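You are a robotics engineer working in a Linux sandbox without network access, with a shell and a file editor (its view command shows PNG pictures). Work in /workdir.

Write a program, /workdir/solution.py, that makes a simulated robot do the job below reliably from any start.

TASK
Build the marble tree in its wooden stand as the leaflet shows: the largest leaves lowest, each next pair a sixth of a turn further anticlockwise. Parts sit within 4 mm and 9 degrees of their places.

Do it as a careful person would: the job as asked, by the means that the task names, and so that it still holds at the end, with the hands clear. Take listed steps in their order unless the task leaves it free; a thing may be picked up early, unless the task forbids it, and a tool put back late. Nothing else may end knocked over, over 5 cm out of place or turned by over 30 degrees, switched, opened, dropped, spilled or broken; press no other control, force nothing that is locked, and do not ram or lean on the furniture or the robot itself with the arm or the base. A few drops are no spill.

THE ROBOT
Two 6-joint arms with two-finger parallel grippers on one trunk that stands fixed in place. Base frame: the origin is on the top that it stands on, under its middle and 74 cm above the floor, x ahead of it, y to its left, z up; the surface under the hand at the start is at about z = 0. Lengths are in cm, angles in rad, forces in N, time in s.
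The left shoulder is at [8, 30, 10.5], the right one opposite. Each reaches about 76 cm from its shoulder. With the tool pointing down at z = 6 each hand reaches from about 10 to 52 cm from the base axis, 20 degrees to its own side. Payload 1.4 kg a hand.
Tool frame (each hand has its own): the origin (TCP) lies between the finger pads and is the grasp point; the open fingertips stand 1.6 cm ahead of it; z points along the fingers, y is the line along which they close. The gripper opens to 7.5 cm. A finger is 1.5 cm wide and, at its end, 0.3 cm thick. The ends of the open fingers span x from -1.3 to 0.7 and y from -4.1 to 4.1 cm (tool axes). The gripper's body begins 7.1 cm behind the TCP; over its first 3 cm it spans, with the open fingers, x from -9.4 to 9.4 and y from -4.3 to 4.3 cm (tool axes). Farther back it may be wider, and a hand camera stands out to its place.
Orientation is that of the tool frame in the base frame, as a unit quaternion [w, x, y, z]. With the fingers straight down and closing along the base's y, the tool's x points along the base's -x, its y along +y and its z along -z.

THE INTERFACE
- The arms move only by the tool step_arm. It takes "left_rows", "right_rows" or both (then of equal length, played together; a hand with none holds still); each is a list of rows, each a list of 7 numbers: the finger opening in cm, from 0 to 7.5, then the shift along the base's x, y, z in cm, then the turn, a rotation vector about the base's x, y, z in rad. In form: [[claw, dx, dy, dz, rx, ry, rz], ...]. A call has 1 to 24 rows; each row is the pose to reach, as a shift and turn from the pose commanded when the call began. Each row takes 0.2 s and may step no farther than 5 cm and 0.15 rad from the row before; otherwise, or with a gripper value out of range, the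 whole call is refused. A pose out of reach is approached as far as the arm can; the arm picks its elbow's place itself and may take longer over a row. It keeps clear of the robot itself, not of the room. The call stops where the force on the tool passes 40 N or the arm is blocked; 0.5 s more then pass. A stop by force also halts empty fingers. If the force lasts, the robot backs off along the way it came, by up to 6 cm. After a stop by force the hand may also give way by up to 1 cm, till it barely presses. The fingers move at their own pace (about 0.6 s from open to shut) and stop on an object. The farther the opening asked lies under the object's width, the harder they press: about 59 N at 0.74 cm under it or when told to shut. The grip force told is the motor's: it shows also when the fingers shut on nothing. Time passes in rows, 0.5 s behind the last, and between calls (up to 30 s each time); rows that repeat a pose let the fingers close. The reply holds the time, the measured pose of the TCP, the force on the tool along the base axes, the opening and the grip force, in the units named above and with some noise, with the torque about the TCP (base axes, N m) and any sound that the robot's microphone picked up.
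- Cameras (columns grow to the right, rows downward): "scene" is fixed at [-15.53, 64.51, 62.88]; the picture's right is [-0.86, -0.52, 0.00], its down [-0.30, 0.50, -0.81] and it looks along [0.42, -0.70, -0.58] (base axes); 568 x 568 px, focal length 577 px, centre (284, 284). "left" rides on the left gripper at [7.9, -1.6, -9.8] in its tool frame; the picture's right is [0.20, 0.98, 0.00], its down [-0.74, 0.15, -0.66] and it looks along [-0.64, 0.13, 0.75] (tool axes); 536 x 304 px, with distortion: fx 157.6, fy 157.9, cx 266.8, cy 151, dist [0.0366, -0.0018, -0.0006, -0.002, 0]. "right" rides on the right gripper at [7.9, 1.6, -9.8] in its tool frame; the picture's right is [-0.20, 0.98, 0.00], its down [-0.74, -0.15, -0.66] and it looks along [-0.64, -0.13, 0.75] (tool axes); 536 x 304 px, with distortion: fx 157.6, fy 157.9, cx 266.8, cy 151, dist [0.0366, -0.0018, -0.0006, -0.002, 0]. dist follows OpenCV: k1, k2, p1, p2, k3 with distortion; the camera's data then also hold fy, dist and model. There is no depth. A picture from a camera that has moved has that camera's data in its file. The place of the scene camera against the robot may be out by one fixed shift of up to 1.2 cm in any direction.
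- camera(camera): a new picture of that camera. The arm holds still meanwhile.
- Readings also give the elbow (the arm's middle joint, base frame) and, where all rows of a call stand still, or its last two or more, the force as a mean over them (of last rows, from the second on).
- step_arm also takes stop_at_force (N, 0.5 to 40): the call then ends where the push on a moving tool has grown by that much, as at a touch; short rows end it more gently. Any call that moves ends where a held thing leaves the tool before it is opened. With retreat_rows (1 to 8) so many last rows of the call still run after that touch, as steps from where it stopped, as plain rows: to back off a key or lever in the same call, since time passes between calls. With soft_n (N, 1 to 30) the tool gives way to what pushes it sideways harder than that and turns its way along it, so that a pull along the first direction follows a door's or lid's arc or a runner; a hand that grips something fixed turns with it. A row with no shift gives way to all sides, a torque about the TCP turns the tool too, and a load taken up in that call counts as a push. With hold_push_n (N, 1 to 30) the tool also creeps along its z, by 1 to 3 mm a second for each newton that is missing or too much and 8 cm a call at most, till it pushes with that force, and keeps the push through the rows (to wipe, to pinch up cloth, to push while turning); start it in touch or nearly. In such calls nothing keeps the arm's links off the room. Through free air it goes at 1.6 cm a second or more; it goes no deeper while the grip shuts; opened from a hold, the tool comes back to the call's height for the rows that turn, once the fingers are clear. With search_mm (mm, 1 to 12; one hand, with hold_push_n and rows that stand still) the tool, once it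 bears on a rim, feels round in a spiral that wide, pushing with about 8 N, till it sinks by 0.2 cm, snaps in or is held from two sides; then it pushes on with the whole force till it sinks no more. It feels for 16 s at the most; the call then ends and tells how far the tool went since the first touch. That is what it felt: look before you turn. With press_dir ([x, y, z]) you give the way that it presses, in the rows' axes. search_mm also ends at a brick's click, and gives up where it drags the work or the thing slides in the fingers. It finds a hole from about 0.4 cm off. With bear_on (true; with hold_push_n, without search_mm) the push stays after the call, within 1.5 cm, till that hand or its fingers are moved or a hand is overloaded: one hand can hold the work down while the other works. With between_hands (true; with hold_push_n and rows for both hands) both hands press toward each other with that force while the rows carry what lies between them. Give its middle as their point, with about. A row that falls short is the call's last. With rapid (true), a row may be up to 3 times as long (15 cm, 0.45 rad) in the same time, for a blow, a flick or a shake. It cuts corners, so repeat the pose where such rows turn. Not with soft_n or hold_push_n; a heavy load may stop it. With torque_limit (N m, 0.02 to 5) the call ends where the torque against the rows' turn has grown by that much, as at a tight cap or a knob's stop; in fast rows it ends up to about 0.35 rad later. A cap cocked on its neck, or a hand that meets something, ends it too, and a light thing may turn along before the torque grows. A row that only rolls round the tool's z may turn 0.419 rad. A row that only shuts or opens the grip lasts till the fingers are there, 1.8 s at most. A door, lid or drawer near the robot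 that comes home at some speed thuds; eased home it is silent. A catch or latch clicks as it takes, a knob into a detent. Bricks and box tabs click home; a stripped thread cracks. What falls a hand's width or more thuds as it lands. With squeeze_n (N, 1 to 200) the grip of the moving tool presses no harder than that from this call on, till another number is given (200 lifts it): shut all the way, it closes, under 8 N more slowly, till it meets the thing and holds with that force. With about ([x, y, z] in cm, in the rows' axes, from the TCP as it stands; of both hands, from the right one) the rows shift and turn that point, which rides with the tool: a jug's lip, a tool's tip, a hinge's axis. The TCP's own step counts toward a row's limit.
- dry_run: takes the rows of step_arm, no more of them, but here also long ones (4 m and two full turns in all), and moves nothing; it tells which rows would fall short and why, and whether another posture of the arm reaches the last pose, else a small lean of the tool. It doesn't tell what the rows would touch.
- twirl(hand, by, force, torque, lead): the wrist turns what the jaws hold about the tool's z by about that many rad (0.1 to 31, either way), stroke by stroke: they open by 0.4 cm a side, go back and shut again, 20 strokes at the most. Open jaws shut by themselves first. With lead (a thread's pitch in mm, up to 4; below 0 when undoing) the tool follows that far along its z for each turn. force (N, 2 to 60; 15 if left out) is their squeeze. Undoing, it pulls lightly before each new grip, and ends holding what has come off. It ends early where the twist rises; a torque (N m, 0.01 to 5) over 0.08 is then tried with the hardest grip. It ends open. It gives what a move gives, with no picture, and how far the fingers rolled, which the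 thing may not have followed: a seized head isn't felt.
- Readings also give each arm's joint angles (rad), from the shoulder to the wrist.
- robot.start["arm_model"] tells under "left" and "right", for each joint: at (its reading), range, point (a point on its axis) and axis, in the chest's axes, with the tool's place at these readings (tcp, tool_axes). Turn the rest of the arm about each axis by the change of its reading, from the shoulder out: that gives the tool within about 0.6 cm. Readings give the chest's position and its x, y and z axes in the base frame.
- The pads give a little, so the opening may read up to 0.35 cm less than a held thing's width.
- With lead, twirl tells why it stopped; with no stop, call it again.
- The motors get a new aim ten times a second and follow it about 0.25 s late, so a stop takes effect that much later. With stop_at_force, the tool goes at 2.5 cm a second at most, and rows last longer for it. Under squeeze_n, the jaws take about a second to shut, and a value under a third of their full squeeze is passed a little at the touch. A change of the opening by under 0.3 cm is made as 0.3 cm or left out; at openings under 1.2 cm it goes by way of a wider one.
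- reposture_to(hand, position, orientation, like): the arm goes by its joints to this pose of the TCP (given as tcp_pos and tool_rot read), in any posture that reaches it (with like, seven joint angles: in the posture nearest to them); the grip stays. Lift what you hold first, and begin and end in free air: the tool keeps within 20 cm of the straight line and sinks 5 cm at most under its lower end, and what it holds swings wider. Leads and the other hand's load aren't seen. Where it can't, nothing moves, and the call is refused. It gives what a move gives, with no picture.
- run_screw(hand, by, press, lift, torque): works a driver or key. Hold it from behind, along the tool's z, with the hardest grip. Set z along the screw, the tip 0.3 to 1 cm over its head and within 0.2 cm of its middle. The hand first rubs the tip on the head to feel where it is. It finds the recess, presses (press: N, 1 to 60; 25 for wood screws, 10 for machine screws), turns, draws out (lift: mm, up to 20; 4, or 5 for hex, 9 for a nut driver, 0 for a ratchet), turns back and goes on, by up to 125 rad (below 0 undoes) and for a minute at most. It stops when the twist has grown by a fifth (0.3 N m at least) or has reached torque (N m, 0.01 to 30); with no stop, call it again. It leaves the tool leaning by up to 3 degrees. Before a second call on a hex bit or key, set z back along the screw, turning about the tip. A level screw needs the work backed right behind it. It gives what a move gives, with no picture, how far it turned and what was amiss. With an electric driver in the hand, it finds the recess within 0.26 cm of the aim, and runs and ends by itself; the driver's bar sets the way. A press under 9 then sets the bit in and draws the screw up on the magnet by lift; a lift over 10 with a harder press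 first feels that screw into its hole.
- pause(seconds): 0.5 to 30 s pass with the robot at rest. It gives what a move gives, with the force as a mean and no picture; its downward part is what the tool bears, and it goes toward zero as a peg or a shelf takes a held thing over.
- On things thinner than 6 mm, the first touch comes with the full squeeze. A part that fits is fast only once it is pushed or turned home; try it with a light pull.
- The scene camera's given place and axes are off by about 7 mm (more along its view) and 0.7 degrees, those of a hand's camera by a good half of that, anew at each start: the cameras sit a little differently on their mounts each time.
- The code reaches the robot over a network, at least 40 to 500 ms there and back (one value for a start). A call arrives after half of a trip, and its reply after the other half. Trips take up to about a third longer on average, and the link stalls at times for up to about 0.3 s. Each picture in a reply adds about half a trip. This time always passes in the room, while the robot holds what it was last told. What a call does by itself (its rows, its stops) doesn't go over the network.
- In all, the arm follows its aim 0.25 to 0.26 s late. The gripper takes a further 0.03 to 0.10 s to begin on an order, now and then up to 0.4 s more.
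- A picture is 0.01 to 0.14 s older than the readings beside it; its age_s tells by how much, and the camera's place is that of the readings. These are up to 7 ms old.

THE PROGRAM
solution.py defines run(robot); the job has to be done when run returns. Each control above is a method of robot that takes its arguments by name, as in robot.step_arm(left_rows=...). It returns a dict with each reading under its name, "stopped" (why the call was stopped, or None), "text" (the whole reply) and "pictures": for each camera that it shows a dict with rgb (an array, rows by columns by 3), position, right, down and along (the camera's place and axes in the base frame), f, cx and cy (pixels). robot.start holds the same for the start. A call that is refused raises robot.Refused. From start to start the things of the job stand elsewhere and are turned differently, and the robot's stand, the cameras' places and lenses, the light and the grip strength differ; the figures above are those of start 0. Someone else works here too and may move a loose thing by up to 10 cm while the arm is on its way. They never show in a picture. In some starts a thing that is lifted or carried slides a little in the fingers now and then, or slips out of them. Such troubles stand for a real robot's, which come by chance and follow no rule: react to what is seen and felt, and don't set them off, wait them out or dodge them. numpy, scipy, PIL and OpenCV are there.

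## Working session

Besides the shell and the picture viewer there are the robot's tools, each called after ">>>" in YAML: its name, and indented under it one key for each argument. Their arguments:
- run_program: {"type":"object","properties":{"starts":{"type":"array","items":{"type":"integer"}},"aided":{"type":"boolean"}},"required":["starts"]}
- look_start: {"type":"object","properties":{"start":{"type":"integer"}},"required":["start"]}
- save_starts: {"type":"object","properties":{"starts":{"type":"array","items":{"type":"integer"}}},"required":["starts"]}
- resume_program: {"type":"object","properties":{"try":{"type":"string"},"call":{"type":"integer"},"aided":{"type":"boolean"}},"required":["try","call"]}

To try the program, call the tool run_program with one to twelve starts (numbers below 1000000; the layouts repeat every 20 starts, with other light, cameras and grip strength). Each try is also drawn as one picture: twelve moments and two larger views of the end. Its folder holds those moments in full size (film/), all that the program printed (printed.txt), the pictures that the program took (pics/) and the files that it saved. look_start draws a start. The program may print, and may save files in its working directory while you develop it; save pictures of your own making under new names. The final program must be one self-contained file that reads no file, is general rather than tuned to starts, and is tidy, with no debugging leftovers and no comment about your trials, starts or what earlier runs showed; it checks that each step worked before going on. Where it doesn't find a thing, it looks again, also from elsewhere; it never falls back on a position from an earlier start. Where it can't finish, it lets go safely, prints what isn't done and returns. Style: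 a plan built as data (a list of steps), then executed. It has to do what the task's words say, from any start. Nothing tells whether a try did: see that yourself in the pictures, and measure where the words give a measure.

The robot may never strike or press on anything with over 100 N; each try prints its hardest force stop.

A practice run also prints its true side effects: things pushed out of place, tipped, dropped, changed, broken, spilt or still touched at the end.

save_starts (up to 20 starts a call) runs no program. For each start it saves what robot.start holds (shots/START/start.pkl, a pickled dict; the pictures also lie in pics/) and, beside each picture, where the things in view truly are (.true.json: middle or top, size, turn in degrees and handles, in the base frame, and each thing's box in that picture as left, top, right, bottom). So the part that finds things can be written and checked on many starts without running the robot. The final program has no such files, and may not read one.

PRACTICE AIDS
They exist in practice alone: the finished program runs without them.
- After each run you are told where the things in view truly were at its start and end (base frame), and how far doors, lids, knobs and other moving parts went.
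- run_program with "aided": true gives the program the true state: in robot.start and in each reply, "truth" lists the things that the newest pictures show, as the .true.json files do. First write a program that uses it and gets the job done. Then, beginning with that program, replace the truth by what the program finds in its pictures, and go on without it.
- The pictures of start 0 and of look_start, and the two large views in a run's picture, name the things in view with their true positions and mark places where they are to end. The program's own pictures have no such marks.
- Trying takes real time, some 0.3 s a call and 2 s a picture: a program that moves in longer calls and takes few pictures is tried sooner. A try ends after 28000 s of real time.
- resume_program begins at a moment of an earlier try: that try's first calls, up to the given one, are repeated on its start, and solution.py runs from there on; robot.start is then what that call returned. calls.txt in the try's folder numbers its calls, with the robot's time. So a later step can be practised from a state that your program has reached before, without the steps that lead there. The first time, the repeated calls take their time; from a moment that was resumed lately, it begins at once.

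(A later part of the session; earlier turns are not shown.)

```bash
cd /workdir && cat src/d_filter.py src/e_kin.py src/f_arm.py
```

```text
# ---------------------------------------------------------------- what is known of places

def spread(side, height, lean, turn):
    """Standard deviations of a pose, from cm and degrees."""
    return np.array([side, side, height, lean * DEG, lean * DEG, turn * DEG])


class Patch(namedtuple("Patch", "slopes shifts gains noise")):
    """A piece of outline, and what speaks for each shift of it in the picture."""

    def peaks(self):
        gains = self.gains.copy()
        for _ in range(3):
            best = gains.argmax()
            if gains[best] > 0:
                yield best
            gains[np.linalg.norm(self.shifts - self.shifts[best], axis=1) < 6] = 0


class Estimate:
    """A Kalman filter over small corrections to all frames: the arms', the cameras' and the parts'."""

    def __init__(self):
        self.mean, self.covariance = np.zeros(0), np.zeros((0, 0))

    def add(self, deviations):
        index = np.arange(len(deviations)) + len(self.mean)
        self.mean = np.r_[self.mean, np.zeros(len(index))]
        self.covariance = np.pad(self.covariance, (0, len(index)))
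        self.fade(index, 0, deviations)
        return index

    def fade(self, index, keep, deviations):
        """Keep that share of some corrections and add fresh doubt to them."""
        self.mean[index] *= keep
        self.covariance[index] *= keep
        self.covariance[:, index] *= keep
        self.covariance[index, index] += np.square(deviations)

    def save(self):
        return self.mean.copy(), self.covariance.copy()

    def restore(self, saved):
        self.mean, self.covariance = saved[0].copy(), saved[1].copy()

    def slopes(self, view, part, points, directions):
        """How points of a part move along given directions in the picture with each correction."""
        pixels = view.project(points)
        pull = np.stack([((view.project(points + 1e-3 * axis) - pixels) * directions).sum(1) / 1e-3
                         for axis in np.eye(3)], 1)
        slopes = np.zeros((len(points), len(self.mean)))
        for sign, frame in ((1, part), (-1, view.camera)):
            while frame is not None:
                place = frame.pose()
                axes = place[:3, :3]
                local = np.c_[pull @ axes, np.cross(points - place[:3, 3], pull) @ axes]
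                slopes[:, frame.index] += sign * local @ frame.basis
                frame = frame.parent
        return slopes

    def lock(self, outlines):
        """Shifts that lay the outlines of one view roughly onto the picture and that agree with each other."""
        patches = []
        for outline in outlines:
            for index, length in outline.patches():
                middle = apply(outline.part.pose(), np.tile(outline.local[index].mean(0), (2, 1)))
                slopes = self.slopes(outline.view, outline.part, middle, np.eye(2))
                radius = int(np.clip(5 * np.sqrt(np.diag(slopes @ self.covariance @ slopes.T).max()), 4, 40))
                steps = np.arange(-radius, radius + 1, 1 + (radius > 12))
                shifts = np.stack(np.meshgrid(steps, steps), -1).reshape(-1, 2)
                gains = np.sqrt(min(length, 200)) * 3 * (outline.scores(index, shifts) - 0.42)
                noise = 1 + 0.03 * np.ptp(outline.pixels()[index], axis=0).max()
                patches.append(Patch(slopes, shifts, gains, noise))
        if not patches:
            return []
        patches.sort(key=lambda patch: -patch.gains.max())
        slopes = np.vstack([patch.slopes for patch in patches])
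        joint = 2 * slopes @ self.covariance @ slopes.T + np.diag(np.repeat([patch.noise ** 2 for patch in patches], 2))

        def grow(first, peak):
            mean, covariance, total, terms = np.zeros(len(joint)), joint, 0.0, []
            for i in [first] + [i for i in range(len(patches)) if i != first]:
                patch, own = patches[i], slice(2 * i, 2 * i + 2)
                misses, weight = patch.shifts - mean[own], np.linalg.inv(covariance[own, own])
                merits = patch.gains - 0.5 * (misses @ weight * misses).sum(1)
                best = peak if i == first else merits.argmax()
                if merits[best] > 0 or i == first:
                    gain = covariance[:, own] @ weight
                    mean, covariance = mean + gain @ misses[best], covariance - gain @ covariance[own]
                    total += merits[best]
                    terms.append((patch.slopes, patch.shifts[best], np.full(2, patch.noise ** -2)))
            return total, terms

        return max([(0.0, [])] + [grow(i, peak) for i, patch in enumerate(patches) for peak in patch.peaks()],
                   key=lambda result: result[0])[1]

    def fit(self, views, parts, scenery=(), search=True):
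        """Correct all frames so that the parts' edges lie where the views show them."""
        prior, weight = self.mean.copy(), np.linalg.inv(self.covariance)
        scenery = list(parts) + [part for part in scenery if part not in parts]

        def outlines():
            found = [Outline(view, part, scenery) for view in views for part in parts if view.may_show(part)]
            return [outline for outline in found if outline.spans @ outline.border > 12]

        def solve(terms, start):
            matrix, vector = weight.copy(), weight @ (prior - start)
            for slopes, misses, weights in terms:
                matrix += slopes.T @ (slopes * weights[:, None])
                vector += slopes.T @ (weights * misses)
            self.mean = start + np.linalg.solve(matrix, vector)
            return matrix

        if search:
            found = outlines()
            solve([term for view in views for term in self.lock([o for o in found if o.view is view])], prior)
        for reaches in ((6, 4, 3), (3, 2, 2, 1.5, 1.5))[0 if search else 1:]:
            self.seen = outlines()
            for reach in reaches:
                terms = []
                for outline in self.seen:
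                    offsets, trust = outline.match(reach)
                    points = apply(outline.part.pose(), outline.local)
                    weights = trust * outline.spans / (1 + (offsets / (0.35 * reach)) ** 2) / max(reach, 2)
                    terms.append((self.slopes(outline.view, outline.part, points, outline.normals), offsets, weights))
                matrix = solve(terms, self.mean)
        self.covariance = np.linalg.inv(matrix)
        return {part: Sighting(*sum((o.agreement() for o in self.seen if o.part is part), np.zeros(2)))
                for part in parts}


class Sighting(namedtuple("Sighting", "confirmed expected")):
    """How much of a part's border the pictures confirm, and how much they should show (pixels)."""

    def good(self):
        return self.expected > 25 and self.confirmed > 0.5 * self.expected

    def bad(self):
        return self.expected > 40 and self.confirmed < 0.35 * self.expected


class Frame:
    """A pose in a parent frame (or in the room), known up to a correction that the estimate holds."""

    def __init__(self, estimate, parent, base, deviations):
        self.estimate, self.parent, self.base = estimate, parent, base
        self.index, self.basis = estimate.add(deviations), np.eye(6, len(deviations))

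    def local(self):
        return self.base @ twisted(self.basis @ self.estimate.mean[self.index])

    def pose(self):
        return self.local() if self.parent is None else self.parent.pose() @ self.local()

    def put(self, place, deviations, parent=None, pivot=np.eye(4)):
        """Start afresh from this pose in the room. The deviations are in the axes of the pivot, a local frame."""
        self.parent, self.base = parent, place if parent is None else inv(parent.pose()) @ place
        axes = pivot[:3, :3]
        self.basis = np.block([[axes, np.cross(pivot[:3, 3], axes.T).T], [np.zeros((3, 3)), axes]])
        self.estimate.fade(self.index, 0, deviations)

    def turn(self, angle):
        self.base = self.base @ upright(np.zeros(3), angle)
        self.basis = np.kron(np.eye(2), rot(-UP * angle)) @ self.basis

    def loosen(self, deviations):
        self.estimate.fade(self.index, 1, deviations)


class Part(Frame):
    def __init__(self, estimate, shape, colour, kind=None):
        super().__init__(estimate, None, np.eye(4), np.ones(6))
        self.shape, self.colour, self.kind = shape, colour, kind
        self.found = self.in_the_way = False  # A part that is missed still counts as an obstacle where it was.

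    def may_hide(self, eye, middle, radius):
        """Whether the part comes near the line of sight to a ball."""
        sight, own = unit(middle - eye), self.pose()[:3, 3] - eye
        reach = 11 if self.colour == "dark" else self.shape.reach
        return np.linalg.norm(own - max(own @ sight, 0) * sight) < radius + reach


# ---------------------------------------------------------------- the arms' kinematics

def about(axis, angle):
    out, i, j = np.eye(4), (axis + 1) % 3, (axis + 2) % 3
    out[i, i] = out[j, j] = np.cos(angle)
    out[j, i], out[i, j] = np.sin(angle), -np.sin(angle)
    return out


def aimed(position, heading, tilt):
    """The tool pointing down, then tilted forward, and facing that way."""
    return shift(*position) @ about(2, heading) @ about(1, np.pi - tilt)


class Kinematics:
    """A turning base, three pitch joints, a sideways wrist joint and a roll joint."""
    AXES, JOINTS, MIDDLES = (2, 1, 1, 1, 0, 2), [0, 1, 3, 4, 5, 6], np.array([0, 0, 0, 0, np.pi / 2, 0])

    def __init__(self, model, chest):
        points, mirror = np.array(model["point"])[self.JOINTS] + chest, np.sign(model["axis"][0][2])
        self.signs = np.array([mirror, 1, 1, 1, mirror, mirror])
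        readings = self.read(model["at"])
        self.low, self.high = np.sort([self.read(ends) for ends in np.transpose(model["range"])], axis=0)
        self.base = points[0] * [1, 1, 0]
        shoulder, elbow, wrist = apply(about(2, -readings[0]), points[1:4] - self.base)
        upper, fore, axes = elbow - shoulder, wrist - elbow, np.array(model["tool_axes"]).T
        bend = np.arctan2(fore[0], fore[2]) - readings[1:3].sum()
        drop = mirror * (points[4] - points[3]) @ np.cross(model["axis"][5], model["axis"][4])
        self.zeros = np.array([0, 0, bend, -bend, 0, 0])
        self.links = [self.base, shoulder * [1, 0, 1], np.linalg.norm(upper) * UP, np.linalg.norm(fore) * UP,
                      drop * UP, np.zeros(3)]
        self.tool = np.zeros(3)
        self.tool = (model["tcp"] + chest - self.chain(readings)[-1][:3, 3]) @ axes

    def read(self, readings):
        return self.signs * (np.array(readings)[self.JOINTS] - self.MIDDLES)

    def chain(self, angles):
        """The frames of the six joints and of the tool."""
        frames = [np.eye(4)]
        for link, axis, angle in zip(self.links, self.AXES, angles + self.zeros):
            frames.append(frames[-1] @ shift(*link) @ about(axis, angle))
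        return frames[1:] + [frames[-1] @ shift(*self.tool)]

    def angles(self, tool):
        """The joint angles for a pose of the tool, elbow up; None if it is too far."""
        wrist = apply(tool, -self.tool) - self.base
        turn = np.arctan2(wrist[1], wrist[0])
        m = about(2, -turn) @ tool
        pitch = np.arctan2(m[0, 2], m[2, 2]) % (2 * np.pi)
        upper, fore, drop = (link[2] for link in self.links[2:5])
        out = np.hypot(*wrist[:2]) - self.links[1][0] - drop * np.sin(pitch)
        height = wrist[2] - self.links[1][2] - drop * np.cos(pitch)
        cosine = (out ** 2 + height ** 2 - upper ** 2 - fore ** 2) / (2 * upper * fore)
        if abs(cosine) >= 1:
            return None
        elbow = np.arccos(cosine)
        shoulder = np.arctan2(out, height) - np.arctan2(fore * np.sin(elbow), upper + fore * cosine)
        return np.array([turn, shoulder, elbow, pitch - shoulder - elbow,
                         -np.arcsin(np.clip(m[1, 2], -1, 1)), np.arctan2(m[1, 0], m[1, 1])]) - self.zeros

    def margin(self, angles):
        """How far the joints stay from their limits, and the elbow from being straight."""
        if angles is None:
            return -1.0
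        return min((angles - self.low).min(), (self.high - angles).min(), angles[2] + self.zeros[2] - 0.35)

    def steps(self, a, b, length, turn):
        """Joint angles from a (left out) to b, so close that the tool moves about that far from each to the next."""
        tools = [self.chain(angles)[-1] for angles in np.linspace(a, b, 4)]
        count = 3 * max(np.max(np.divide(apart(*pair), (length, turn))) for pair in zip(tools, tools[1:]))
        return np.linspace(a, b, int(count) + 2)[1:]

    def errors(self, angles):
        """How the tool (in its axes) moves with each joint's offset, each pitch joint's sag, and what is left."""
        *joints, tool = self.chain(angles)
        axes = np.array([frame[:3, axis] for frame, axis in zip(joints, self.AXES)])
        levers = np.array([tool[:3, 3] - frame[:3, 3] for frame in joints])
        twists = np.c_[np.cross(axes, levers) @ tool[:3, :3], axes @ tool[:3, :3]].T
        loads = np.cross(axes, levers - 12 * tool[:3, 2])[1:4, 2] / 25
        return np.c_[twists, twists[:, 1:4] * loads, np.eye(6)]


# ---------------------------------------------------------------- moving an arm

JOINT_DOUBT = [0.03] * 6 + [0.02] * 3
POSTURE_DOUBT = spread(0.2, 0.2, 0.5, 0.5)
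APPROACH = [(0, 1, 2.5), (0, 1, 2.5), (0, 0.5, 2), (0, 0, 1.5), (0, 0, 1), (0, 0, 0.5), (0, 0, 0)]
LEAD_LIMIT = spread(2, 2, 5, 5)
WIDE_OPEN = 7.5
# The robot stops a hand when one of these balls (x, y, z, radius) meets the axis of the arm's own foot.
GUARD, FOOT_HEIGHT = np.array([(9.24, 1.56, -9.23, 7.56), (0, 5.6, -4.84, 7.19), (0, -5.6, -4.84, 7.19)]), 9.3


class Trouble(Exception):
    """Something went otherwise than planned; the step may be tried again."""


def gripper_balls():
    """Balls (x, y, z, radius) that cover the shut gripper, and how they move along y as it opens."""
    levels, fronts, thicknesses, _ = np.transpose(FINGER_SECTIONS)
    balls = []
    for z, side in product((1.5, 1.0, 0.4, -0.4, -1.3, -2.4, -3.8), (1, -1)):
        front, radius = np.interp(z, levels, fronts), np.interp(z, levels, thicknesses) / 2
        count = 2 + int((FINGER_BACK - front) / max(2 * radius, 0.8))
        balls += [(x, side * radius, z, radius, side / 2)
                  for x in np.linspace(front + radius, FINGER_BACK - radius, count)]
    balls += [(x, y, -7.2, 2.7, 0) for x, y in product((-8, -4.5, -1), (-3, 0, 3))]
    balls += [(x, y, -10.3, 3.0, 0) for x, y in product((3.5, 7.6), (-1.8, 1.8))]
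    balls += [(-4.4, 0, z, 4.0, 0) for z in (-11.5, -15)]
    return np.array(balls)


class Arm:
    """One arm: what it is told, what it reads, and where its hand, camera and fingers truly are."""
    BALLS = gripper_balls()

    def __init__(self, robot, side, estimate):
        start, picture = robot.start, robot.start["pictures"][side]
        self.robot, self.side, self.estimate = robot, side, estimate
        self.kinematics = Kinematics(start["arm_model"][side], np.array(start["chest position"]))
        self.angles = self.kinematics.read(start[f"{side}_joint angles"])
        self.hand = Frame(estimate, None, np.eye(4), np.r_[JOINT_DOUBT, POSTURE_DOUBT])
        self.fingers = [Part(estimate, finger_shape(sign), "dark") for sign in (1, -1)]
        for finger in self.fingers:
            finger.put(np.eye(4), spread(0.03, 0.03, 0.1, 0.1), self.hand)
        self.take_in(start)
        self.command, self.opening, self.held = self.hand.base, min(self.width, WIDE_OPEN), None
        self.lead = np.array([0, 0, -0.4, 0, 0, 0])  # How far the command has to lie beyond the goal.
        axes = Rotation.from_matrix(np.transpose([picture["right"], picture["down"], picture["along"]]))
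        mount = inv(self.hand.base) @ pose(axes.as_matrix(), picture["position"])
        self.camera = Frame(estimate, self.hand, mount, spread(0.3, 0.3, 0.4, 0.4))
        self.gains = white_balance(picture)
        estimate.fit([View(picture, self.camera, self.gains)], self.fingers)

    def kept(self, angles):
        """The share of the posture's own error that still holds in another posture."""
        return np.exp(-(np.linalg.norm(angles - self.angles) / 0.6) ** 1.5)

    def take_in(self, reply):
        angles = self.kinematics.read(reply[f"{self.side}_joint angles"])
        keep = self.kept(angles)
        self.estimate.fade(self.hand.index[-6:], keep, POSTURE_DOUBT * np.sqrt(1 - keep ** 2))
        axes = Rotation.from_quat(np.roll(reply[f"{self.side}_tool_rot"], -1)).as_matrix()
        self.hand.base, self.hand.basis = pose(axes, reply[f"{self.side}_tcp_pos"]), self.kinematics.errors(angles)
        self.angles, self.width = angles, reply[f"{self.side}_grip_width"]
        for finger, sign in zip(self.fingers, (1, -1)):
            finger.base = shift(y=sign * self.width / 2)

    def look(self):
        return View(self.robot.camera(camera=self.side)["pictures"][self.side], self.camera, self.gains)

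    def true_angles(self):
        angles = self.kinematics.angles(self.hand.pose())
        return self.angles if angles is None else angles

    def reading_for(self, tool):
        """What the arm will read when its tool truly has that pose."""
        reading = tool @ inv(self.hand.pose()) @ self.hand.base
        for _ in range(2):
            angles = self.kinematics.angles(reading)
            if angles is None:
                raise Trouble("the place is out of reach")
            errors = self.estimate.mean[self.hand.index]
            errors[-6:] *= self.kept(angles)
            reading = tool @ inv(twisted(self.kinematics.errors(angles) @ errors))
        return reading

    def balls(self, angles, opening):
        """Balls that cover the gripper, and balls that cover the links."""
        *joints, tool = self.kinematics.chain(angles)
        centres = self.BALLS[:, :3] + opening * self.BALLS[:, 4:] * [0, 1, 0]
        corners = np.array([frame[:3, 3] for frame in joints[1:5]])
        links = np.vstack([np.linspace(a, b, count) for a, b, count in zip(corners, corners[1:], (8, 8, 3))])
        return np.c_[apply(tool, centres), self.BALLS[:, 3]], np.c_[links, np.full(len(links), 4.2)]

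    def leeway(self, angles):
        """How far the hand stays from where the robot would stop it near the arm's own foot."""
        tool = self.kinematics.chain(angles - self.estimate.mean[self.hand.index[:6]])[-1]
        centres = apply(tool, GUARD[:, :3] * [1, 1 if self.side == "right" else -1, 1]) - self.kinematics.base
        centres[:, 2] = np.maximum(centres[:, 2] - FOOT_HEIGHT, 0)
        return (np.linalg.norm(centres, axis=1) - GUARD[:, 3]).min()

    def effort(self, tool, rise=0.0):
        """How awkward that pose is, and the same one raised; infinite if either is out of reach."""
        margin, postures = np.inf, [self.kinematics.angles(shift(z=z) @ tool) for z in ((rise, 0) if rise else (0,))]
        for angles in postures:
            margin = min(margin, self.kinematics.margin(angles))
            if margin > 0.1:
                margin = min(margin, 0.12 * self.leeway(angles) if self.leeway(angles) < 4 else 1)
        return 0.1 / margin + 2 * angles[4] ** 2 + 0.5 * angles[5] ** 2 if margin > 0.1 else np.inf

    def rows(self, poses):
        return {f"{self.side}_rows": [np.r_[self.opening, p[:3, 3] - self.command[:3, 3],
                                            rotvec(p[:3, :3] @ self.command[:3, :3].T)].tolist() for p in poses]}

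    def may_go(self, poses):
        """Whether the robot would let the hand pass through these poses."""
        return "fall short" not in self.robot.dry_run(**self.rows(poses))["text"]

    def follow(self, poses, opening=None):
        """Command these poses one after the other, with more between them where they lie far apart."""
        self.opening = self.opening if opening is None else opening
        path = []
        for a, b in zip([self.command] + poses, poses):
            count = max(1, int(np.ceil(max(np.divide(apart(a, b), (4.5, 0.14))))))
            path += [between(a, b, (k + 1) / count) for k in range(count)]
        while path:
            chunk, path = path[:24], path[24:]
            reply = self.robot.step_arm(**self.rows(chunk))
            self.take_in(reply)
            fell_short = "out of reach" in reply["text"]
            self.command = self.hand.base if reply["stopped"] or fell_short else chunk[-1]
            if self.held and self.width < 0.5 * self.held.kind.width:
                self.held.found, self.held.in_the_way, self.held = False, False, None
                raise Trouble("the part has slipped out of the fingers")
            if reply["stopped"] or fell_short:
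                raise Trouble(reply["stopped"] or "the arm fell short")

    def set_fingers(self, opening):
        self.follow([self.command] * 2, opening)

    def radial_axes(self):
        return rot(UP * self.angles[0])

    def aim_for(self, frame, goal):
        """The command that brings the hand, or the part in it, down to that pose."""
        reading, axes = self.reading_for(goal @ inv(frame.pose()) @ self.hand.pose()), self.radial_axes()
        return pose(rot(axes @ self.lead[3:]) @ reading[:3, :3], reading[:3, 3] + axes @ self.lead[:3])

    def miss(self, frame, goal):
        place, axes = frame.pose(), self.radial_axes()
        return np.r_[(place[:3, 3] - goal[:3, 3]) @ axes, rotvec(place[:3, :3] @ goal[:3, :3].T) @ axes]

    def settle(self, frame, goal, tolerance, tries):
        """Come to rest at a pose. Friction lets only the same approach end alike, so it is repeated, better aimed."""
        for _ in range(tries):
            aim = self.aim_for(frame, goal)
            self.follow([shift(*self.radial_axes() @ offset) @ aim for offset in APPROACH])
            miss = self.miss(frame, goal)
            gains = np.where(np.abs(miss) > spread(0.15, 0.15, 1, 1), 1, [0.5, 0.5, 0.5, 0, 0, 0])
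            self.lead = np.clip(self.lead - gains * miss, -LEAD_LIMIT, LEAD_LIMIT)
            if within(miss, tolerance):
                return

    def glide(self, frame, goals):
        self.follow([self.aim_for(frame, goal) for goal in goals])

    def rise(self, height, opening=None):
        """Go straight up, as far as that is in reach."""
        steps = [shift(z=z) @ self.hand.pose() for z in np.arange(1, height + 1.01)]
        self.follow([self.reading_for(step) for step in steps if self.effort(step) < np.inf], opening)

    def swing(self, stations, opening=None):
        """Go by way of these true poses, with the joints turning evenly from each to the next."""
        ends = [self.angles] + [self.kinematics.angles(self.reading_for(station)) for station in stations]
        path = []
        for a, b in zip(ends, ends[1:]):
            leg = [self.kinematics.chain(angles)[-1] for angles in self.kinematics.steps(a, b, 3.5, 0.12)]
            path += leg + leg[-1:]
        self.follow(path, opening)


def within(miss, tolerance):
    """Whether a miss is small: sideways under the tolerance, and in height and angle to match."""
    return (np.hypot(*miss[:2]) < tolerance and abs(miss[2]) < 1.5 * tolerance
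            and np.abs(miss[3:]).max() < 22 * DEG * tolerance)
```

```bash
cd /workdir && cat src/g_bench.py src/h_plan.py
```

```text
# ---------------------------------------------------------------- finding the parts and keeping track of them

# A kind of part. It looks the same after a turn by its symmetry; the fingers take it at that width,
# with that opening, with their tips at that level over its foot, and from these headings.
Kind = namedtuple("Kind", "name shape colour symmetry width opening level headings")
ALL_ROUND = np.arange(0, 360, 15) * DEG
STAND = Kind("stand", stand_shape(), "wood", 60 * DEG, None, None, None, None)
TRUNK = Kind("trunk piece", trunk_shape(), "brown", 60 * DEG, PEG, 3.0, 1.95, np.arange(30, 360, 60) * DEG)
BUD = Kind("bud", bud_shape(), "pink", 20 * DEG, 3.3, 5.0, 1.1, ALL_ROUND)
LEAF = {colour: Kind(f"{colour} leaf pair", leaf_shape(colour), colour, 180 * DEG, 2 * HUB, 3.8, 0.42, ALL_ROUND)
        for colour in LEAVES}
KIT = [STAND, *LEAF.values(), BUD] + [TRUNK] * len(LEAVES)

CELL = 0.25
GRID = np.stack(np.meshgrid(np.arange(6, 48, CELL), np.arange(-60, 60, CELL), indexing="ij"), -1)
HEX_TURNS = np.arange(-30, 30, 2) * DEG


def chart(view, colour, height):
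    """A colour's mask laid onto a level, as if seen from above."""
    points = np.dstack([GRID, np.full(GRID.shape[:2], height)])
    pixels, sight = view.project(points), view.camera.pose()[:3, 3] - points
    usable = view.inside(pixels) & (np.linalg.norm(sight, axis=2) < min(48, sight[0, 0, 2] / 0.35))
    return sample(view.mask(colour), pixels) * usable


def stamp(shape, yaw, swell=0.0):
    """A part's footprint in the chart's cells."""
    middle = int((shape.reach + 3) / CELL)
    canvas = np.ones((2 * middle + 1,) * 2, np.uint8)
    corners = shape.footprint @ rot(UP * yaw)[:2, :2].T / CELL + middle
    cv2.fillPoly(canvas, [corners[:, ::-1].round().astype(np.int32)], 0)
    return (cv2.distanceTransform(canvas, cv2.DIST_L2, 3) * CELL <= swell).astype(np.float32)


def cover(cells, stamped):
    return cv2.filter2D(cells, -1, stamped / stamped.sum(), borderType=cv2.BORDER_CONSTANT)


def likely_places(view, kind, count):
    """Where a view has a patch of that part's colour and size."""
    cells = chart(view, kind.colour, 2.0 if kind is STAND else 1.1)
    if cells.sum() * CELL ** 2 < 2:
        return
    yaws = np.arange(0, 180, 10) * DEG if kind.colour in LEAVES else [0.0]
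    scores = np.array([cover(cells, stamp(kind.shape, yaw))
                       - cover(cells, stamp(kind.shape, yaw, 2.0) - stamp(kind.shape, yaw, 0.8)) for yaw in yaws])
    on_table = cover(chart(view, "table", 0), stamp(kind.shape, 0, 2.0) - stamp(kind.shape, 0, 0.8)) > 0.5
    for _ in range(count):
        turn, i, j = np.unravel_index(scores.argmax(), scores.shape)
        if scores[turn, i, j] < 0.25:
            return
        yield upright([*GRID[i, j], 0 if on_table[i, j] or kind is STAND else TRAY_FLOOR], yaws[turn])
        scores[:, np.linalg.norm(GRID - GRID[i, j], axis=2) < 2.5] = 0


class Bench:
    """The arms, the parts, and the tree as far as it is built."""

    def __init__(self, robot):
        self.estimate = Estimate()
        self.arms = [Arm(robot, side, self.estimate) for side in ("left", "right")]
        self.parts = [Part(self.estimate, kind.shape, kind.colour, kind) for kind in KIT]
        self.stand = self.parts[0]
        self.tree = [self.stand]

    def other(self, arm):
        return self.arms[1 - self.arms.index(arm)]

    def scenery(self):
        return [part for part in self.parts if part.found] + [finger for arm in self.arms for finger in arm.fingers]

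    def loose(self):
        return [part for part in self.parts if part not in self.tree + [arm.held for arm in self.arms]]

    def missing(self):
        return [part for part in [self.stand] + self.loose() if not part.found]

    def observe(self, *arms):
        """Look with these hands' cameras and bring all places up to date; tells how well each part showed."""
        self.views = views = [arm.look() for arm in arms]
        saved, parts = self.estimate.save(), self.scenery()
        sightings = self.estimate.fit(views, parts)
        astray = [part for part in parts if sightings[part].bad()]
        if astray:
            self.estimate.restore(saved)
            sightings.update(self.estimate.fit(views, [part for part in parts if part not in astray], parts))
        for part in astray:
            if part in self.loose():
                part.found = False
        for view in views:
            sightings.update(self.search(view))
        return sightings

    def search(self, view):
        """Look for the missing parts in a view."""
        sightings = {}
        for kind in {part.kind.name: part.kind for part in self.missing()}.values():
            for place in likely_places(view, kind, 10 if kind is TRUNK else 2):
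                wanted = [part for part in self.missing() if part.kind is kind]
                taken = any(apart(place, part.pose())[0] < 2.4 for part in self.parts if part.found)
                if wanted and not taken:
                    part = min(wanted, key=lambda part: apart(place, part.pose())[0])
                    sightings[part] = self.try_place(view, part, place)
        return sightings

    def try_place(self, view, part, place):
        """Take a part to be near that place if the view bears it out."""
        saved, base, basis = self.estimate.save(), part.base, part.basis
        part.put(place, spread(0.8, 0.03, 0.2, 1) if part is self.stand else spread(0.7, 0.06, 0.7, 8))
        sighting = self.estimate.fit([view], [part], self.scenery())[part]
        if sighting.good():
            part.found = part.in_the_way = True
        else:
            self.estimate.restore(saved)
            part.base, part.basis = base, basis
        return sighting

    def hex_scores(self, part):
        """How well the latest views show a part's peg, for each of the HEX_TURNS about the upright."""
        scores, yaw = [], yaw_of(part.pose())
        for turn in HEX_TURNS:
            part.turn(turn - yaw)
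            scores.append(sum(Outline(view, part, self.scenery()).sharpness() for view in self.views))
            part.turn(yaw - turn)
        return np.array(scores)

    def find_turn(self, part, earlier=0):
        """Give a part the turn that its peg shows, in the latest views and by earlier scores; returns the scores."""
        for _ in range(2):
            scores = earlier + self.hex_scores(part)
            smooth = sum(weight * np.roll(scores, k) for k, weight in enumerate((1, 2, 3, 2, 1), -2))
            part.turn(wrap(HEX_TURNS[smooth.argmax()] - yaw_of(part.pose()), 60 * DEG))
            part.loosen(spread(0.05, 0, 0, 1.5))
            self.estimate.fit(self.views, [part], self.scenery(), search=False)
        return scores


# ---------------------------------------------------------------- planning grips and ways

MAST = np.array([(3, 0, z, 7) for z in range(0, 50, 6)], float)
LEAFLET_FOOT, LEAFLET_NORMAL = np.array([42.0, 0, 0]), np.array([-0.81, 0, 0.59])
TILTS = np.array([25, 33, 16, 40, 8, 0]) * DEG
OVER_PICK, OVER_PEG = 6.0, 3.0  # How high a way ends over a grip, and a carried part over a peg.

Move = namedtuple("Move", "cost arm part grip goal")


def grip_pose(kind, heading, tilt):
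    """The tool's pose in a part's axes."""
    return about(2, heading) @ aimed((-0.45, 0, kind.level), 0, tilt) @ shift(-FINGER_BACK, 0, -FINGER_END)


class Room:
    """What an arm has to keep clear of."""

    def __init__(self, bench, arm, alone=False, target=None, sinks=0.0):
        self.arm, clouds = arm, [np.full((1, 3), -99.0)]
        for part in bench.parts:
            if part.in_the_way and part is not arm.held:
                points = part.shape.points
                walls = (points[:, 2] > WING_PLATE) & (np.hypot(*points[:, :2].T) > HUB + 0.3)
                clouds.append(apply(part.pose(), points[walls] if part is target else points[::2]))
        self.points, other = cKDTree(np.vstack(clouds)), bench.other(arm)
        balls = np.vstack(other.balls(other.true_angles(), other.width)) + [0, 0, 0, 0.5]
        self.balls = MAST if alone else np.vstack([MAST, balls, balls - [0, 0, sinks, 0]])

    def gap(self, angles, opening, load=None):
        """The least distance of the arm, and of balls that ride with its tool, from everything."""
        gripper, links = self.arm.balls(angles, opening)
        itself = min((cdist(gripper[:, :3], links[:8, :3]) - gripper[:, 3:] - links[:8, 3]).min() + 2,
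                     3 * self.arm.leeway(angles))
        if load is not None:
            tool = self.arm.kinematics.chain(angles)[-1]
            gripper = np.vstack([gripper, np.c_[apply(tool, load), np.zeros(len(load))]])
        balls = np.vstack([gripper, links])
        centres = balls[:, :3]
        distances = [self.points.query(centres, distance_upper_bound=10)[0], centres[:, 2] + 0.3,
                     (cdist(centres, self.balls[:, :3]) - self.balls[:, 3]).min(1),
                     np.maximum((centres - LEAFLET_FOOT) @ LEAFLET_NORMAL, centres[:, 1])]
        return min(itself, (np.min(distances, 0) - balls[:, 3]).min())

    def gap_at(self, tool, opening):
        angles = self.arm.kinematics.angles(tool)
        return -1.0 if angles is None else self.gap(angles, opening)

    def route(self, goal, opening):
        """Stations of a free way to a pose; the last one is that pose."""
        arm, kinematics = self.arm, self.arm.kinematics
        first, last = arm.true_angles(), kinematics.angles(goal)
        if last is None:
            raise Trouble("the place is out of reach")
        load = apply(arm.held.local(), arm.held.shape.points[::5]) if arm.held else None
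        ends = [(kinematics.chain(angles)[-1], self.gap(angles, opening, load)) for angles in (first, last)]
        random = np.random.default_rng(0)
        shares = np.clip(random.uniform(-0.3, 1.3, (400, 1)), 0, 1)
        vias = first + shares * (last - first) + random.normal(size=(400, 6)) * [0.25, 0.3, 0.3, 0.3, 0.05, 0.05]
        vias = [via for via in vias if kinematics.margin(via) > 0.15]

        def length(*stations):
            return np.linalg.norm(np.diff(stations, axis=0) * [3, 3, 2.5, 2, 1.5, 0.7], axis=1).sum()

        def free(a, b, margin):
            steps = kinematics.steps(a, b, 1.5, 0.1)
            for angles in random.permutation(steps):
                tool = kinematics.chain(angles)[-1]
                needed = min(margin, *(gap - 0.2 + 0.2 * apart(tool, end)[0] for end, gap in ends))
                if self.gap(angles, opening, load) < needed:
                    return False
            return True

        vias.sort(key=lambda via: length(first, via, last))
        for margin in (3.5, 2.2):
            if free(first, last, margin):
                return [goal]
            outward, inward = [], []
            for via in vias[:120 if margin > 3 else None]:
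                reached, leads_on = free(first, via, margin), free(via, last, margin)
                if reached and leads_on:
                    return [kinematics.chain(via)[-1], goal]
                outward += [via] * reached
                inward += [via] * leads_on
            for pair in sorted(product(outward, inward), key=lambda pair: length(first, *pair, last))[:80]:
                if free(*pair, margin):
                    return [kinematics.chain(via)[-1] for via in pair] + [goal]
        raise Trouble("there is no free way")


def best_move(bench, arms, part, place, goals, rise):
    """The handiest arm and grip to take a part from a place to one of the goals; None if there is none."""
    kind, moves = part.kind, []
    for arm, (rank, tilt), heading in product(arms, enumerate(TILTS), kind.headings):
        grip = grip_pose(kind, heading, tilt)
        cost = arm.effort(place @ grip, OVER_PICK)
        if cost < np.inf:
            cost = 0.5 * cost + 0.3 * rank + 0.4 * (kind.colour in LEAVES) * np.cos(heading) ** 2
            moves += [Move(cost + arm.effort(goal @ grip, rise), arm, part, grip, goal) for goal in goals]
    rooms, best = {arm: Room(bench, arm, alone=True, target=part) for arm in arms}, None
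    for move in sorted((move for move in moves if move.cost < np.inf), key=lambda move: move.cost):
        if best and best.cost <= move.cost:
            break
        room, ends = rooms[move.arm], (place @ move.grip, move.goal @ move.grip)
        low = min(room.gap_at(tool, kind.opening) for tool in ends)
        high = min(room.gap_at(shift(z=2.5) @ tool, kind.opening) for tool in ends)
        cost = move.cost + 3 * max(0, 1.5 - high) + 3 * max(0, 0.8 - low)
        if low > 0.3 and high > 0.3 and (best is None or cost < best.cost):
            best = move._replace(cost=cost)
    return best


def viewpoints(room, target, bearings, distances, elevations, opening):
    """Poses from which an arm's camera sees a point well, the best first. Bearings come with their costs."""
    arm, options = room.arm, []
    mount = arm.camera.local()
    probes = target + 1.6 * np.vstack([np.eye(3), -np.eye(3)])
    fingers = [(finger.shape, shift(y=-sign * opening / 2)) for finger, sign in zip(arm.fingers, (1, -1))]
    for elevation, tilt, turn in product(elevations, (20, 35, 50, 65), (-50, -35, -18, 0, 18, 35, 50)):
        sight = np.array([np.cos(elevation * DEG), 0, -np.sin(elevation * DEG)])
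        level = aimed(np.zeros(3), turn * DEG, tilt * DEG)
        x, y, z = sight @ (level @ mount)[:3, :3]
        if abs(x) > 1.0 * z or not -0.6 * z < y < 0.35 * z:
            continue
        for (bearing, cost), distance in product(bearings, distances):
            tool = upright(target, bearing) @ shift(*(-distance * sight - apply(level, mount[:3, 3]))) @ level
            cost += distance / 6 + elevation / 40 + 0.25 * arm.effort(tool) + 0.5 * (x / z) ** 2
            if cost < np.inf:
                options.append((cost, tool))
    for _, tool in sorted(options, key=lambda option: option[0]):
        local = apply(inv(tool), probes)
        if (not any(shape.hides(apply(back, mount[:3, 3]), apply(back, local), swell=0.3).any() for shape, back in fingers)
                and room.gap_at(tool, opening) > 2.6):
            yield tool
```

```bash
cd /workdir && cat src/i_build.py; cat tools/hooks.py; cat tools/dbg.sh tools/ed.py
```

```text
# ---------------------------------------------------------------- building

# Where a hand looks over the table from: (side, bearing toward the middle, distance, height, tilt).
LOOKOUTS = [("left", 25, 21, 18, 10), ("right", 12, 21, 18, 10), ("right", 48, 25, 18, 12),
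            ("left", 55, 25, 18, 12), ("left", 22, 31, 19, 16), ("right", 10, 31, 19, 16),
            ("left", -10, 21, 18, 10), ("right", -25, 21, 18, 10), ("left", 30, 15, 14, 2), ("right", 20, 15, 14, 2),
            ("left", 55, 35, 20, 22), ("right", 55, 35, 20, 22)]
REST = (-15, 20, 18, 12)
NARROW = 1.5  # The opening of a hand that only looks.
IN_HAND = np.array([0.2, 0.03, 0.2, 0.4 * DEG, 3 * DEG, 2 * DEG])
SEATED = spread(0.025, 0.015, 0.25, 1.0)

Step = namedtuple("Step", "action kind turn", defaults=(None, 0.0))


class Builder:
    def __init__(self, robot):
        self.bench = Bench(robot)
        self.resting, self.part = set(), None

    # Getting about

    def lookout(self, arm, bearing, distance, height, tilt):
        base = arm.kinematics.base
        heading = -np.sign(base[1]) * bearing * DEG
        return aimed(base + rot(UP * heading) @ [distance, 0, height], heading, tilt * DEG)

    def travel(self, arm, goal, opening=None):
        self.resting.discard(arm)
        widest = max(arm.width, opening or 0)
        arm.swing(Room(self.bench, arm).route(goal, widest), opening)

    def rest(self, arm):
        if arm not in self.resting:
            self.travel(arm, self.lookout(arm, *REST))
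            self.resting.add(arm)

    def look_from(self, arm, target, bearings, distances, elevations, other_way=()):
        """Take a hand to the best viewpoint that it can get to and that leaves the other hand its way."""
        other, tried = self.bench.other(arm), []
        room = Room(self.bench, arm, sinks=other.command[2, 3] - other_way[-1][2, 3] if other_way else 0)
        for tool in viewpoints(room, target, bearings, distances, elevations, NARROW):
            if len(tried) > 7:
                break
            if all(apart(tool, earlier)[0] > 4 for earlier in tried):
                tried.append(tool)
                try:
                    self.travel(arm, tool, NARROW)
                except Trouble as trouble:
                    print(f"Trying another viewpoint: {trouble}.")
                    continue
                if not other_way or other.may_go(other_way):
                    return
        raise Trouble("there is no viewpoint")

    # Finding

    def survey(self, kinds):
        """Look from one place after another until no part of these kinds is missing."""
        arms = {arm.side: arm for arm in self.bench.arms}
        for side, *place in LOOKOUTS:
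            if not any(part.kind in kinds for part in self.bench.missing()):
                return
            self.rest(self.bench.other(arms[side]))
            self.travel(arms[side], self.lookout(arms[side], *place), WIDE_OPEN)
            self.bench.observe(arms[side])

    def find_parts(self, step):
        for arm in self.bench.arms:
            arm.rise(3)
        self.survey(KIT)
        if not self.bench.stand.found:
            raise Trouble("the stand was not found")

    def study_stand(self, step):
        """Measure the turn of the stand's peg from near by, and choose the way the lowest leaves point."""
        bench, stand, scores = self.bench, self.bench.stand, 0
        self.survey([STAND])
        arm = min(bench.arms, key=lambda arm: np.linalg.norm(arm.kinematics.base - stand.pose()[:3, 3]))
        self.rest(bench.other(arm))
        for aside, distances in ((0, (14, 16)), (-20, (9.5, 11, 13)), (20, (9.5, 11, 13))):
            peg = apply(stand.pose(), STAND_TOP * UP)
            ahead = np.arctan2(*(peg - arm.kinematics.base)[1::-1]) + aside * DEG
            self.look_from(arm, peg, [(ahead + k * DEG, abs(k) / 30) for k in range(-30, 31, 10)], distances, (45, 55))
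            if not bench.observe(arm)[stand].good():
                stand.found = False
                raise Trouble("the stand is not where it was seen")
            scores = bench.find_turn(stand, scores)
        yaw = yaw_of(stand.pose())
        wanted = 90 * DEG if abs(wrap(yaw - 90 * DEG, 60 * DEG)) < 18 * DEG else 0
        stand.turn(wanted - yaw + wrap(yaw - wanted, 60 * DEG))

    # The tree

    def host(self):
        """The part whose peg takes the next one."""
        return [part for part in self.bench.tree if part.colour not in LEAVES][-1]

    def seat_levels(self):
        """How high over the host's foot the next part sits, and how much of the peg stands over that."""
        top = self.bench.tree[-1]
        if top is self.bench.stand:
            return STAND_SEAT, STAND_TOP - STAND_SEAT
        height = TRUNK_BODY + HUB_HEIGHT * (top.colour in LEAVES)
        return height, TRUNK_TOP - height

    def seat(self, turn):
        """The next part's pose for a turn against the stand; the peg's play takes up a little of what it is off."""
        host = self.host().pose()
        wanted = yaw_of(self.bench.stand.pose()) + turn - yaw_of(host)
        off = wrap(wanted, 60 * DEG) if self.part.kind is not BUD else 0
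        return host @ upright(self.seat_levels()[0] * UP, wanted - off + np.clip(off, -1.5 * DEG, 1.5 * DEG))

    def choose(self, step, parts, arms):
        """The best move for one of these parts; those near a shoulder go first, being hard to lift high."""
        moves = []
        for self.part in parts:
            goals = [self.seat(step.turn + turn) for turn in np.arange(0, 359 * DEG, step.kind.symmetry)]
            moves.append(best_move(self.bench, arms, self.part, self.part.pose(), goals,
                                   self.seat_levels()[1] + OVER_PEG))
        if not any(moves):
            raise Trouble(f"no hand can take the {step.kind.name} to the tree")
        move = min(filter(None, moves),
                   key=lambda move: move.cost + 0.15 * np.linalg.norm(move.arm.kinematics.base - move.part.pose()[:3, 3]))
        self.part = move.part
        return move

    # Taking a part

    def check_loose(self, arm, part):
        """Look at a part that is about to be taken."""
        if not self.bench.observe(arm).get(part, Sighting(0, 0)).good() and not part.found:
            raise Trouble(f"the {part.kind.name} is not where it was seen")
        if part.kind is TRUNK:
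            self.bench.find_turn(part)

    def pick(self, step):
        bench, kind = self.bench, step.kind
        if not any(part.found for part in bench.loose() if part.kind is kind):
            self.survey([kind])
        parts = [part for part in bench.loose() if part.found and part.kind is kind]
        if not parts:
            raise Trouble(f"the {kind.name} was not found")
        move = self.choose(step, parts, bench.arms)
        arm, part = move.arm, move.part
        self.rest(bench.other(arm))
        self.travel(arm, shift(z=OVER_PICK) @ part.pose() @ move.grip, kind.opening)
        self.check_loose(arm, part)
        move = self.choose(step, [part], [arm])
        over = shift(z=OVER_PICK) @ part.pose() @ move.grip
        if np.max(np.divide(apart(arm.hand.pose(), over), (1.5, 0.2))) > 1:
            self.travel(arm, over)
        arm.settle(arm.hand, shift(z=1.3) @ part.pose() @ move.grip, 0.3, 1)
        before = part.pose()
        self.check_loose(arm, part)
        if apart(before, part.pose())[0] > 1:
            raise Trouble(f"the {kind.name} has been moved")
        part.turn(yaw_of(before) - yaw_of(part.pose()) + wrap(yaw_of(part.pose()) - yaw_of(before), kind.symmetry))
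        self.grasp(arm, part, move.grip)
        return move

    def grasp(self, arm, part, grip):
        kind, tool = part.kind, part.pose() @ grip
        arm.settle(arm.hand, shift(z=1.3) @ tool, 0.13, 4)
        arm.glide(arm.hand, [shift(z=z) @ tool for z in (0.9, 0.5, 0.25, 0)])
        high = arm.miss(arm.hand, tool)[2]
        if 0.12 < high < 0.6:
            arm.glide(arm.hand, [shift(z=-high) @ tool])
        arm.set_fingers(0)
        if not -0.35 < arm.width - kind.width < 0.06:
            width = arm.width
            arm.set_fingers(kind.opening)
            arm.rise(OVER_PICK)
            part.loosen(spread(0.5, 0.03, 1, 10))
            raise Trouble(f"the fingers shut to {width:.2f} cm on the {kind.name}")
        # The fingers centre the part, stand it square between them, and line up a peg's flats.
        pivot = about(2, np.arctan2(-grip[0, 1], grip[1, 1])) @ shift(z=kind.level + 0.5)
        meant = arm.hand.pose() @ inv(grip) @ pivot
        off = inv(meant) @ part.pose() @ pivot
        turn = rotvec(off[:3, :3]) * [0, 1, kind is not TRUNK]
        part.put(meant @ pose(rot(turn), off[:3, 3] * [1, 0, 1]) @ inv(pivot),
                 IN_HAND * [1, 1, 1, 1, 1, 0.5 if kind is TRUNK else 1], arm.hand, pivot)
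        arm.held = part
        arm.rise(OVER_PICK - 1)

    # Putting it on

    def watch(self, arm):
        """Bring the other hand's camera to where it sees the peg from the side of this hand."""
        heading = np.arctan2(-arm.hand.pose()[0, 1], arm.hand.pose()[1, 1])
        bearings = [(heading + angle, 4 * (1 - abs(np.sin(angle)))) for angle in ALL_ROUND if abs(np.sin(angle)) > 0.6]
        peg = apply(self.seat(0), self.seat_levels()[1] * UP)
        drop = arm.held.pose()[2, 3] - self.seat(0)[2, 3] + 1
        way = [shift(*offset) @ arm.command for z in np.linspace(0, -drop, 4)
               for offset in np.c_[ring(1.0, 4), np.full(4, z)]]
        self.look_from(self.bench.other(arm), peg, bearings, (15, 17, 19, 22, 25), (10, 20, 30), way)

    def look_at_held(self, arm):
        part = arm.held
        sightings = self.bench.observe(*self.bench.arms)
        if not sightings[part].good():
            raise Trouble(f"the {part.kind.name} does not show in the fingers")
        if all(sightings[built].bad() for built in self.bench.tree[-2:]):
            raise Trouble("the tree does not show where it was")

    def line_up(self, arm, turn):
        """Hold the part just over the peg, truly in line with it."""
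        part, peg = arm.held, self.seat_levels()[1]
        arm.settle(part, shift(z=peg + 1.0) @ self.seat(turn), 0.3, 1)
        part.loosen(IN_HAND * [1, 0.3, 1, 0.5, 1, 0.1 if part.kind is TRUNK else 1])
        self.look_at_held(arm)
        for _ in range(4):
            arm.settle(part, shift(z=peg + 0.35) @ self.seat(turn), 0.06, 5)
            self.look_at_held(arm)
            if within(arm.miss(part, shift(z=peg + 0.35) @ self.seat(turn)), 0.08):
                return

    def lower(self, arm, turn):
        """Slide the part down the peg, with a little twisting where it catches; tells whether it went home."""
        part, seat, peg = arm.held, self.seat(turn), self.seat_levels()[1]

        def go(heights, twists=(0,)):
            arm.glide(part, [shift(z=z) @ seat @ about(2, twist * DEG) for z, twist in product(heights, twists)])
            return arm.miss(part, seat)[2]

        height = go(peg - np.array([0, 0.3, 0.6, 0.9, 1.1]))
        for twist in (3, 6):
            if height > peg - 0.6:
                height = go([peg - 1.15], [twist, twist, -twist, -twist, 0])
        if height > peg - 0.6:
            return False
        height = go(np.arange(-0.1, max(height - 0.3, 0), 0.4)[::-1])
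        if height > 0.1:
            height = go([-0.5], [0, 3, -3, 0])
        return height < 0.2

    def put_on(self, arm, turn):
        bench, part, peg = self.bench, arm.held, self.seat_levels()[1]
        self.travel(arm, shift(z=peg + OVER_PEG) @ self.seat(turn) @ inv(part.local()))
        self.watch(arm)
        for _ in range(6):
            self.line_up(arm, turn)
            home = self.lower(arm, turn)
            bench.stand.loosen(spread(0.1, 0, 0, 0.7))
            self.host().loosen(spread(0.02, 0, 0.2, 0.7))
            if home:
                break
            arm.rise(peg + OVER_PEG - arm.miss(part, self.seat(turn))[2])
        else:
            raise Trouble(f"the {part.kind.name} does not go onto the peg")
        place = part.pose()
        arm.held = None
        part.put(place, spread(0.15, 0.15, 1.5, 1.0), self.host())
        arm.set_fingers(part.kind.opening + 0.3)
        arm.rise(peg + OVER_PEG)
        self.check_seated(part, turn)

    def check_seated(self, part, turn):
        sighting = self.bench.observe(*self.bench.arms).get(part, Sighting(0, 0))
        seat = self.seat(turn)
        off = inv(seat) @ part.pose()
        twist = 0 if part.kind is BUD else wrap(yaw_of(part.pose()) - yaw_of(self.bench.stand.pose()) - turn)
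        if not sighting.good() or np.abs(off[:3, 3]).max() > 0.25 or lean_of(off) > 6 * DEG or abs(twist) > 7.5 * DEG:
            part.put(part.pose(), spread(0.2, 0.2, 2, 3))
            raise Trouble(f"the {part.kind.name} does not sit right")
        part.put(seat @ about(2, yaw_of(off)), SEATED, self.host())
        self.bench.tree.append(part)

    def add(self, step):
        holders = [arm for arm in self.bench.arms if arm.held]
        if not holders:
            move = self.pick(step)
            holders = [move.arm]
            off = yaw_of(move.goal) - yaw_of(self.bench.stand.pose()) - step.turn
            self.turn = step.turn + off - wrap(off, step.kind.symmetry)
        self.put_on(holders[0], self.turn)

    def clear_hands(self, step):
        for arm in self.bench.arms:
            self.rest(arm)

    def perform(self, step):
        for _ in range(4):
            try:
                step.action(self, step)
                return True
            except Trouble as trouble:
                print(f"Trouble: {trouble}.")
        return False


PLAN = [Step(Builder.find_parts), Step(Builder.study_stand)]
for storey, leaf_colour in enumerate(LEAVES):
    PLAN += [Step(Builder.add, TRUNK), Step(Builder.add, LEAF[leaf_colour], storey * 60 * DEG)]
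PLAN += [Step(Builder.add, BUD), Step(Builder.clear_hands)]


def run(robot):
    builder = Builder(robot)
    for step in PLAN:
        if not builder.perform(step):
            print("Not done:", step)
            return


# ======== development hooks (never in the final file)
import pickle, time, traceback
np.set_printoptions(precision=2, suppress=True, linewidth=200)
_D = dict(calls=[], truth={}, snaps=[], reply=None, t0=time.time(), pics=[], limit=None, b=None, n=0)
_print, _log = print, []
def print(*a, **k):
    _log.append(' '.join(map(str, a)))
    if _log[-1].startswith(('CRASH', 'Not', 'Done')): _print(*a)
def _kind(n): return {'tree stand': 'stand', 'pink bud': 'bud'}.get(n, n)
class _Robot:
    def __init__(s, r): s.r, s.start = r, r.start; s.Refused = r.Refused
    def step_arm(s, **k):
        _D['n'] += 1; _D['reply'] = r = s.r.step_arm(**k)
        h = [x for x in k if x.endswith('rows')][0]; _D['calls'].append((_D['n'], k, {a: b for a, b in r.items() if a not in ('pictures', 'truth')}))
        if r['stopped']: print('   STOP', _D['n'], r['text'][:400])
        return r
    def dry_run(s, **k):
        _D['n'] += 1; r = s.r.dry_run(**k); r = r if isinstance(r, dict) else {'text': r}
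        if 'short' in r['text']: print('   DRY', _D['n'], r['text'][:200])
        return r
    def camera(s, camera):
        _D['n'] += 1; r = s.r.camera(camera=camera); _D['pics'].append((camera, r['pictures'][camera], r.get('truth') or [])); return r
def _frames(b): return [f for a in b.arms for f in (a.hand, a.camera, *a.fingers)] + b.parts
def _snap(b):
    F = _frames(b)
    return dict(est=b.estimate.save(), frames=[(None if f.parent is None else F.index(f.parent), f.base.copy(), f.basis.copy(), getattr(f, 'found', 0), getattr(f, 'in_the_way', 0)) for f in F],
                tree=[b.parts.index(p) for p in b.tree], arms=[(a.angles, a.width, a.held and b.parts.index(a.held), a.gains) for a in b.arms])
def _true(p, truth):
    T = [t for t in truth if _kind(t['name']) == p.kind.name]
    if not T: return None
    h = p.shape.points[:, 2].max() / 2; c = apply(p.pose(), h * UP)
    t = min(T, key=lambda t: np.linalg.norm(c - t['centre']))
    if p.kind is TRUNK and np.linalg.norm(c - t['centre']) > 2.5: return None
    return np.r_[c - t['centre'], wrap(yaw_of(p.pose()) - t['yaw'] * DEG, p.kind.symmetry) / DEG * (p.kind is not BUD), lean_of(p.pose()) / DEG, t['tilt']]
_observe = Bench.observe
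def _obs(self, *arms):
    snap = _snap(self); _D['pics'] = []; t = time.process_time()
    s = _observe(self, *arms); truth = [t for _, _, T in _D['pics'] for t in T]
    snap.update(pics=_D['pics'], n=_D['n']); _D['snaps'].append(snap); _D['last'] = truth
    out = f"  look#{len(_D['snaps'])-1} call{_D['n']} {''.join(a.side[0] for a in arms)} "
    out += ' '.join(f"{p.kind.name[:3]}{'' if p.found else '?'}{v.confirmed/v.expected:.2f}" for p, v in s.items() if p.kind and v.expected > 25)
    p = _D['b'].part
    if p is not None and p.found and len(arms) == 2:
        e1, e0 = _true(p, truth), _true(_D['b'].host(), truth)
        if e1 is not None and e0 is not None: out += f"\n      REL {e1[:4]-e0[:4]} lean {e1[4:]} host {e0[3:]}"
    elif p is not None and p.found: out += f"\n      ABS {_true(p, truth)}"
    else: out += '\n      ' + ' '.join(f"{q.kind.name[:3]}{e[:4]}" for q in self.parts if q.found for e in [_true(q, truth)] if e is not None)
    print(out); return s
Bench.observe = _obs
_miss = Arm.miss
def _m(self, frame, goal):
    m = _miss(self, frame, goal); who = traceback.extract_stack(limit=2)[0].name; r = _D['reply']
    print(f"    {who} call{_D['n']} miss {m[:3]} {m[3:]/DEG} lead {self.lead[:3]} F {r[self.side+'_force']} w {self.width}"); return m
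Arm.miss = _m
_choose = Builder.choose
def _c(self, *a):
    m = _choose(self, *a); print(f"  move {m.arm.side} cost {m.cost:.2f} at {m.part.pose()[:3,3]} tilt {np.arccos(-m.grip[2,2])/DEG:.0f} heading {np.arctan2(-m.grip[0,1], m.grip[1,1])/DEG:.0f}"); return m
Builder.choose = _c
_perform = Builder.perform
def _p(self, step):
    _D['b'] = self; print(f"== {step.action.__name__} {step.kind and step.kind.name} call{_D['n']} t={(_D['reply'] or {}).get('time')} real={time.time()-_D['t0']:.0f}")
    return _perform(self, step)
Builder.perform = _p
_run = run
def run(robot):
    global PLAN
    PLAN = PLAN[:_D['limit']]
    try: _run(_Robot(robot))
    except Exception: print('CRASH', traceback.format_exc().strip().split(chr(10))[-1]); print(' ' + traceback.format_exc())
    finally: pickle.dump(_D['calls'], open('calls.pkl', 'wb')); pickle.dump(_D['snaps'], open('snaps.pkl', 'wb')); open('debug.txt', 'w').write('\n'.join(_log) + '\n')
#!/bin/bash
# dbg.sh run from to
sed 's/ lead .*F / F /; s/  */ /g' /workdir/runs/$1*/debug.txt | grep -v '^ sta\[\|^ pur\[' | cut -c1-150 | sed -n "$2,$3p"
def sub(f,a,b,n=1):
    f='/workdir/src/'+f if '/' not in f else f
    s=open(f).read(); assert s.count(a)>=1,(f,a); open(f,'w').write(s.replace(a,b) if n==0 else s.replace(a,b,n))
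def between_(f,a,b,new):
    """replace from the start of a up to (not including) b"""
    f='/workdir/src/'+f if '/' not in f else f
    s=open(f).read(); i=s.index(a); j=len(s) if b is None else s.index(b,i); open(f,'w').write(s[:i]+new+s[j:])
```

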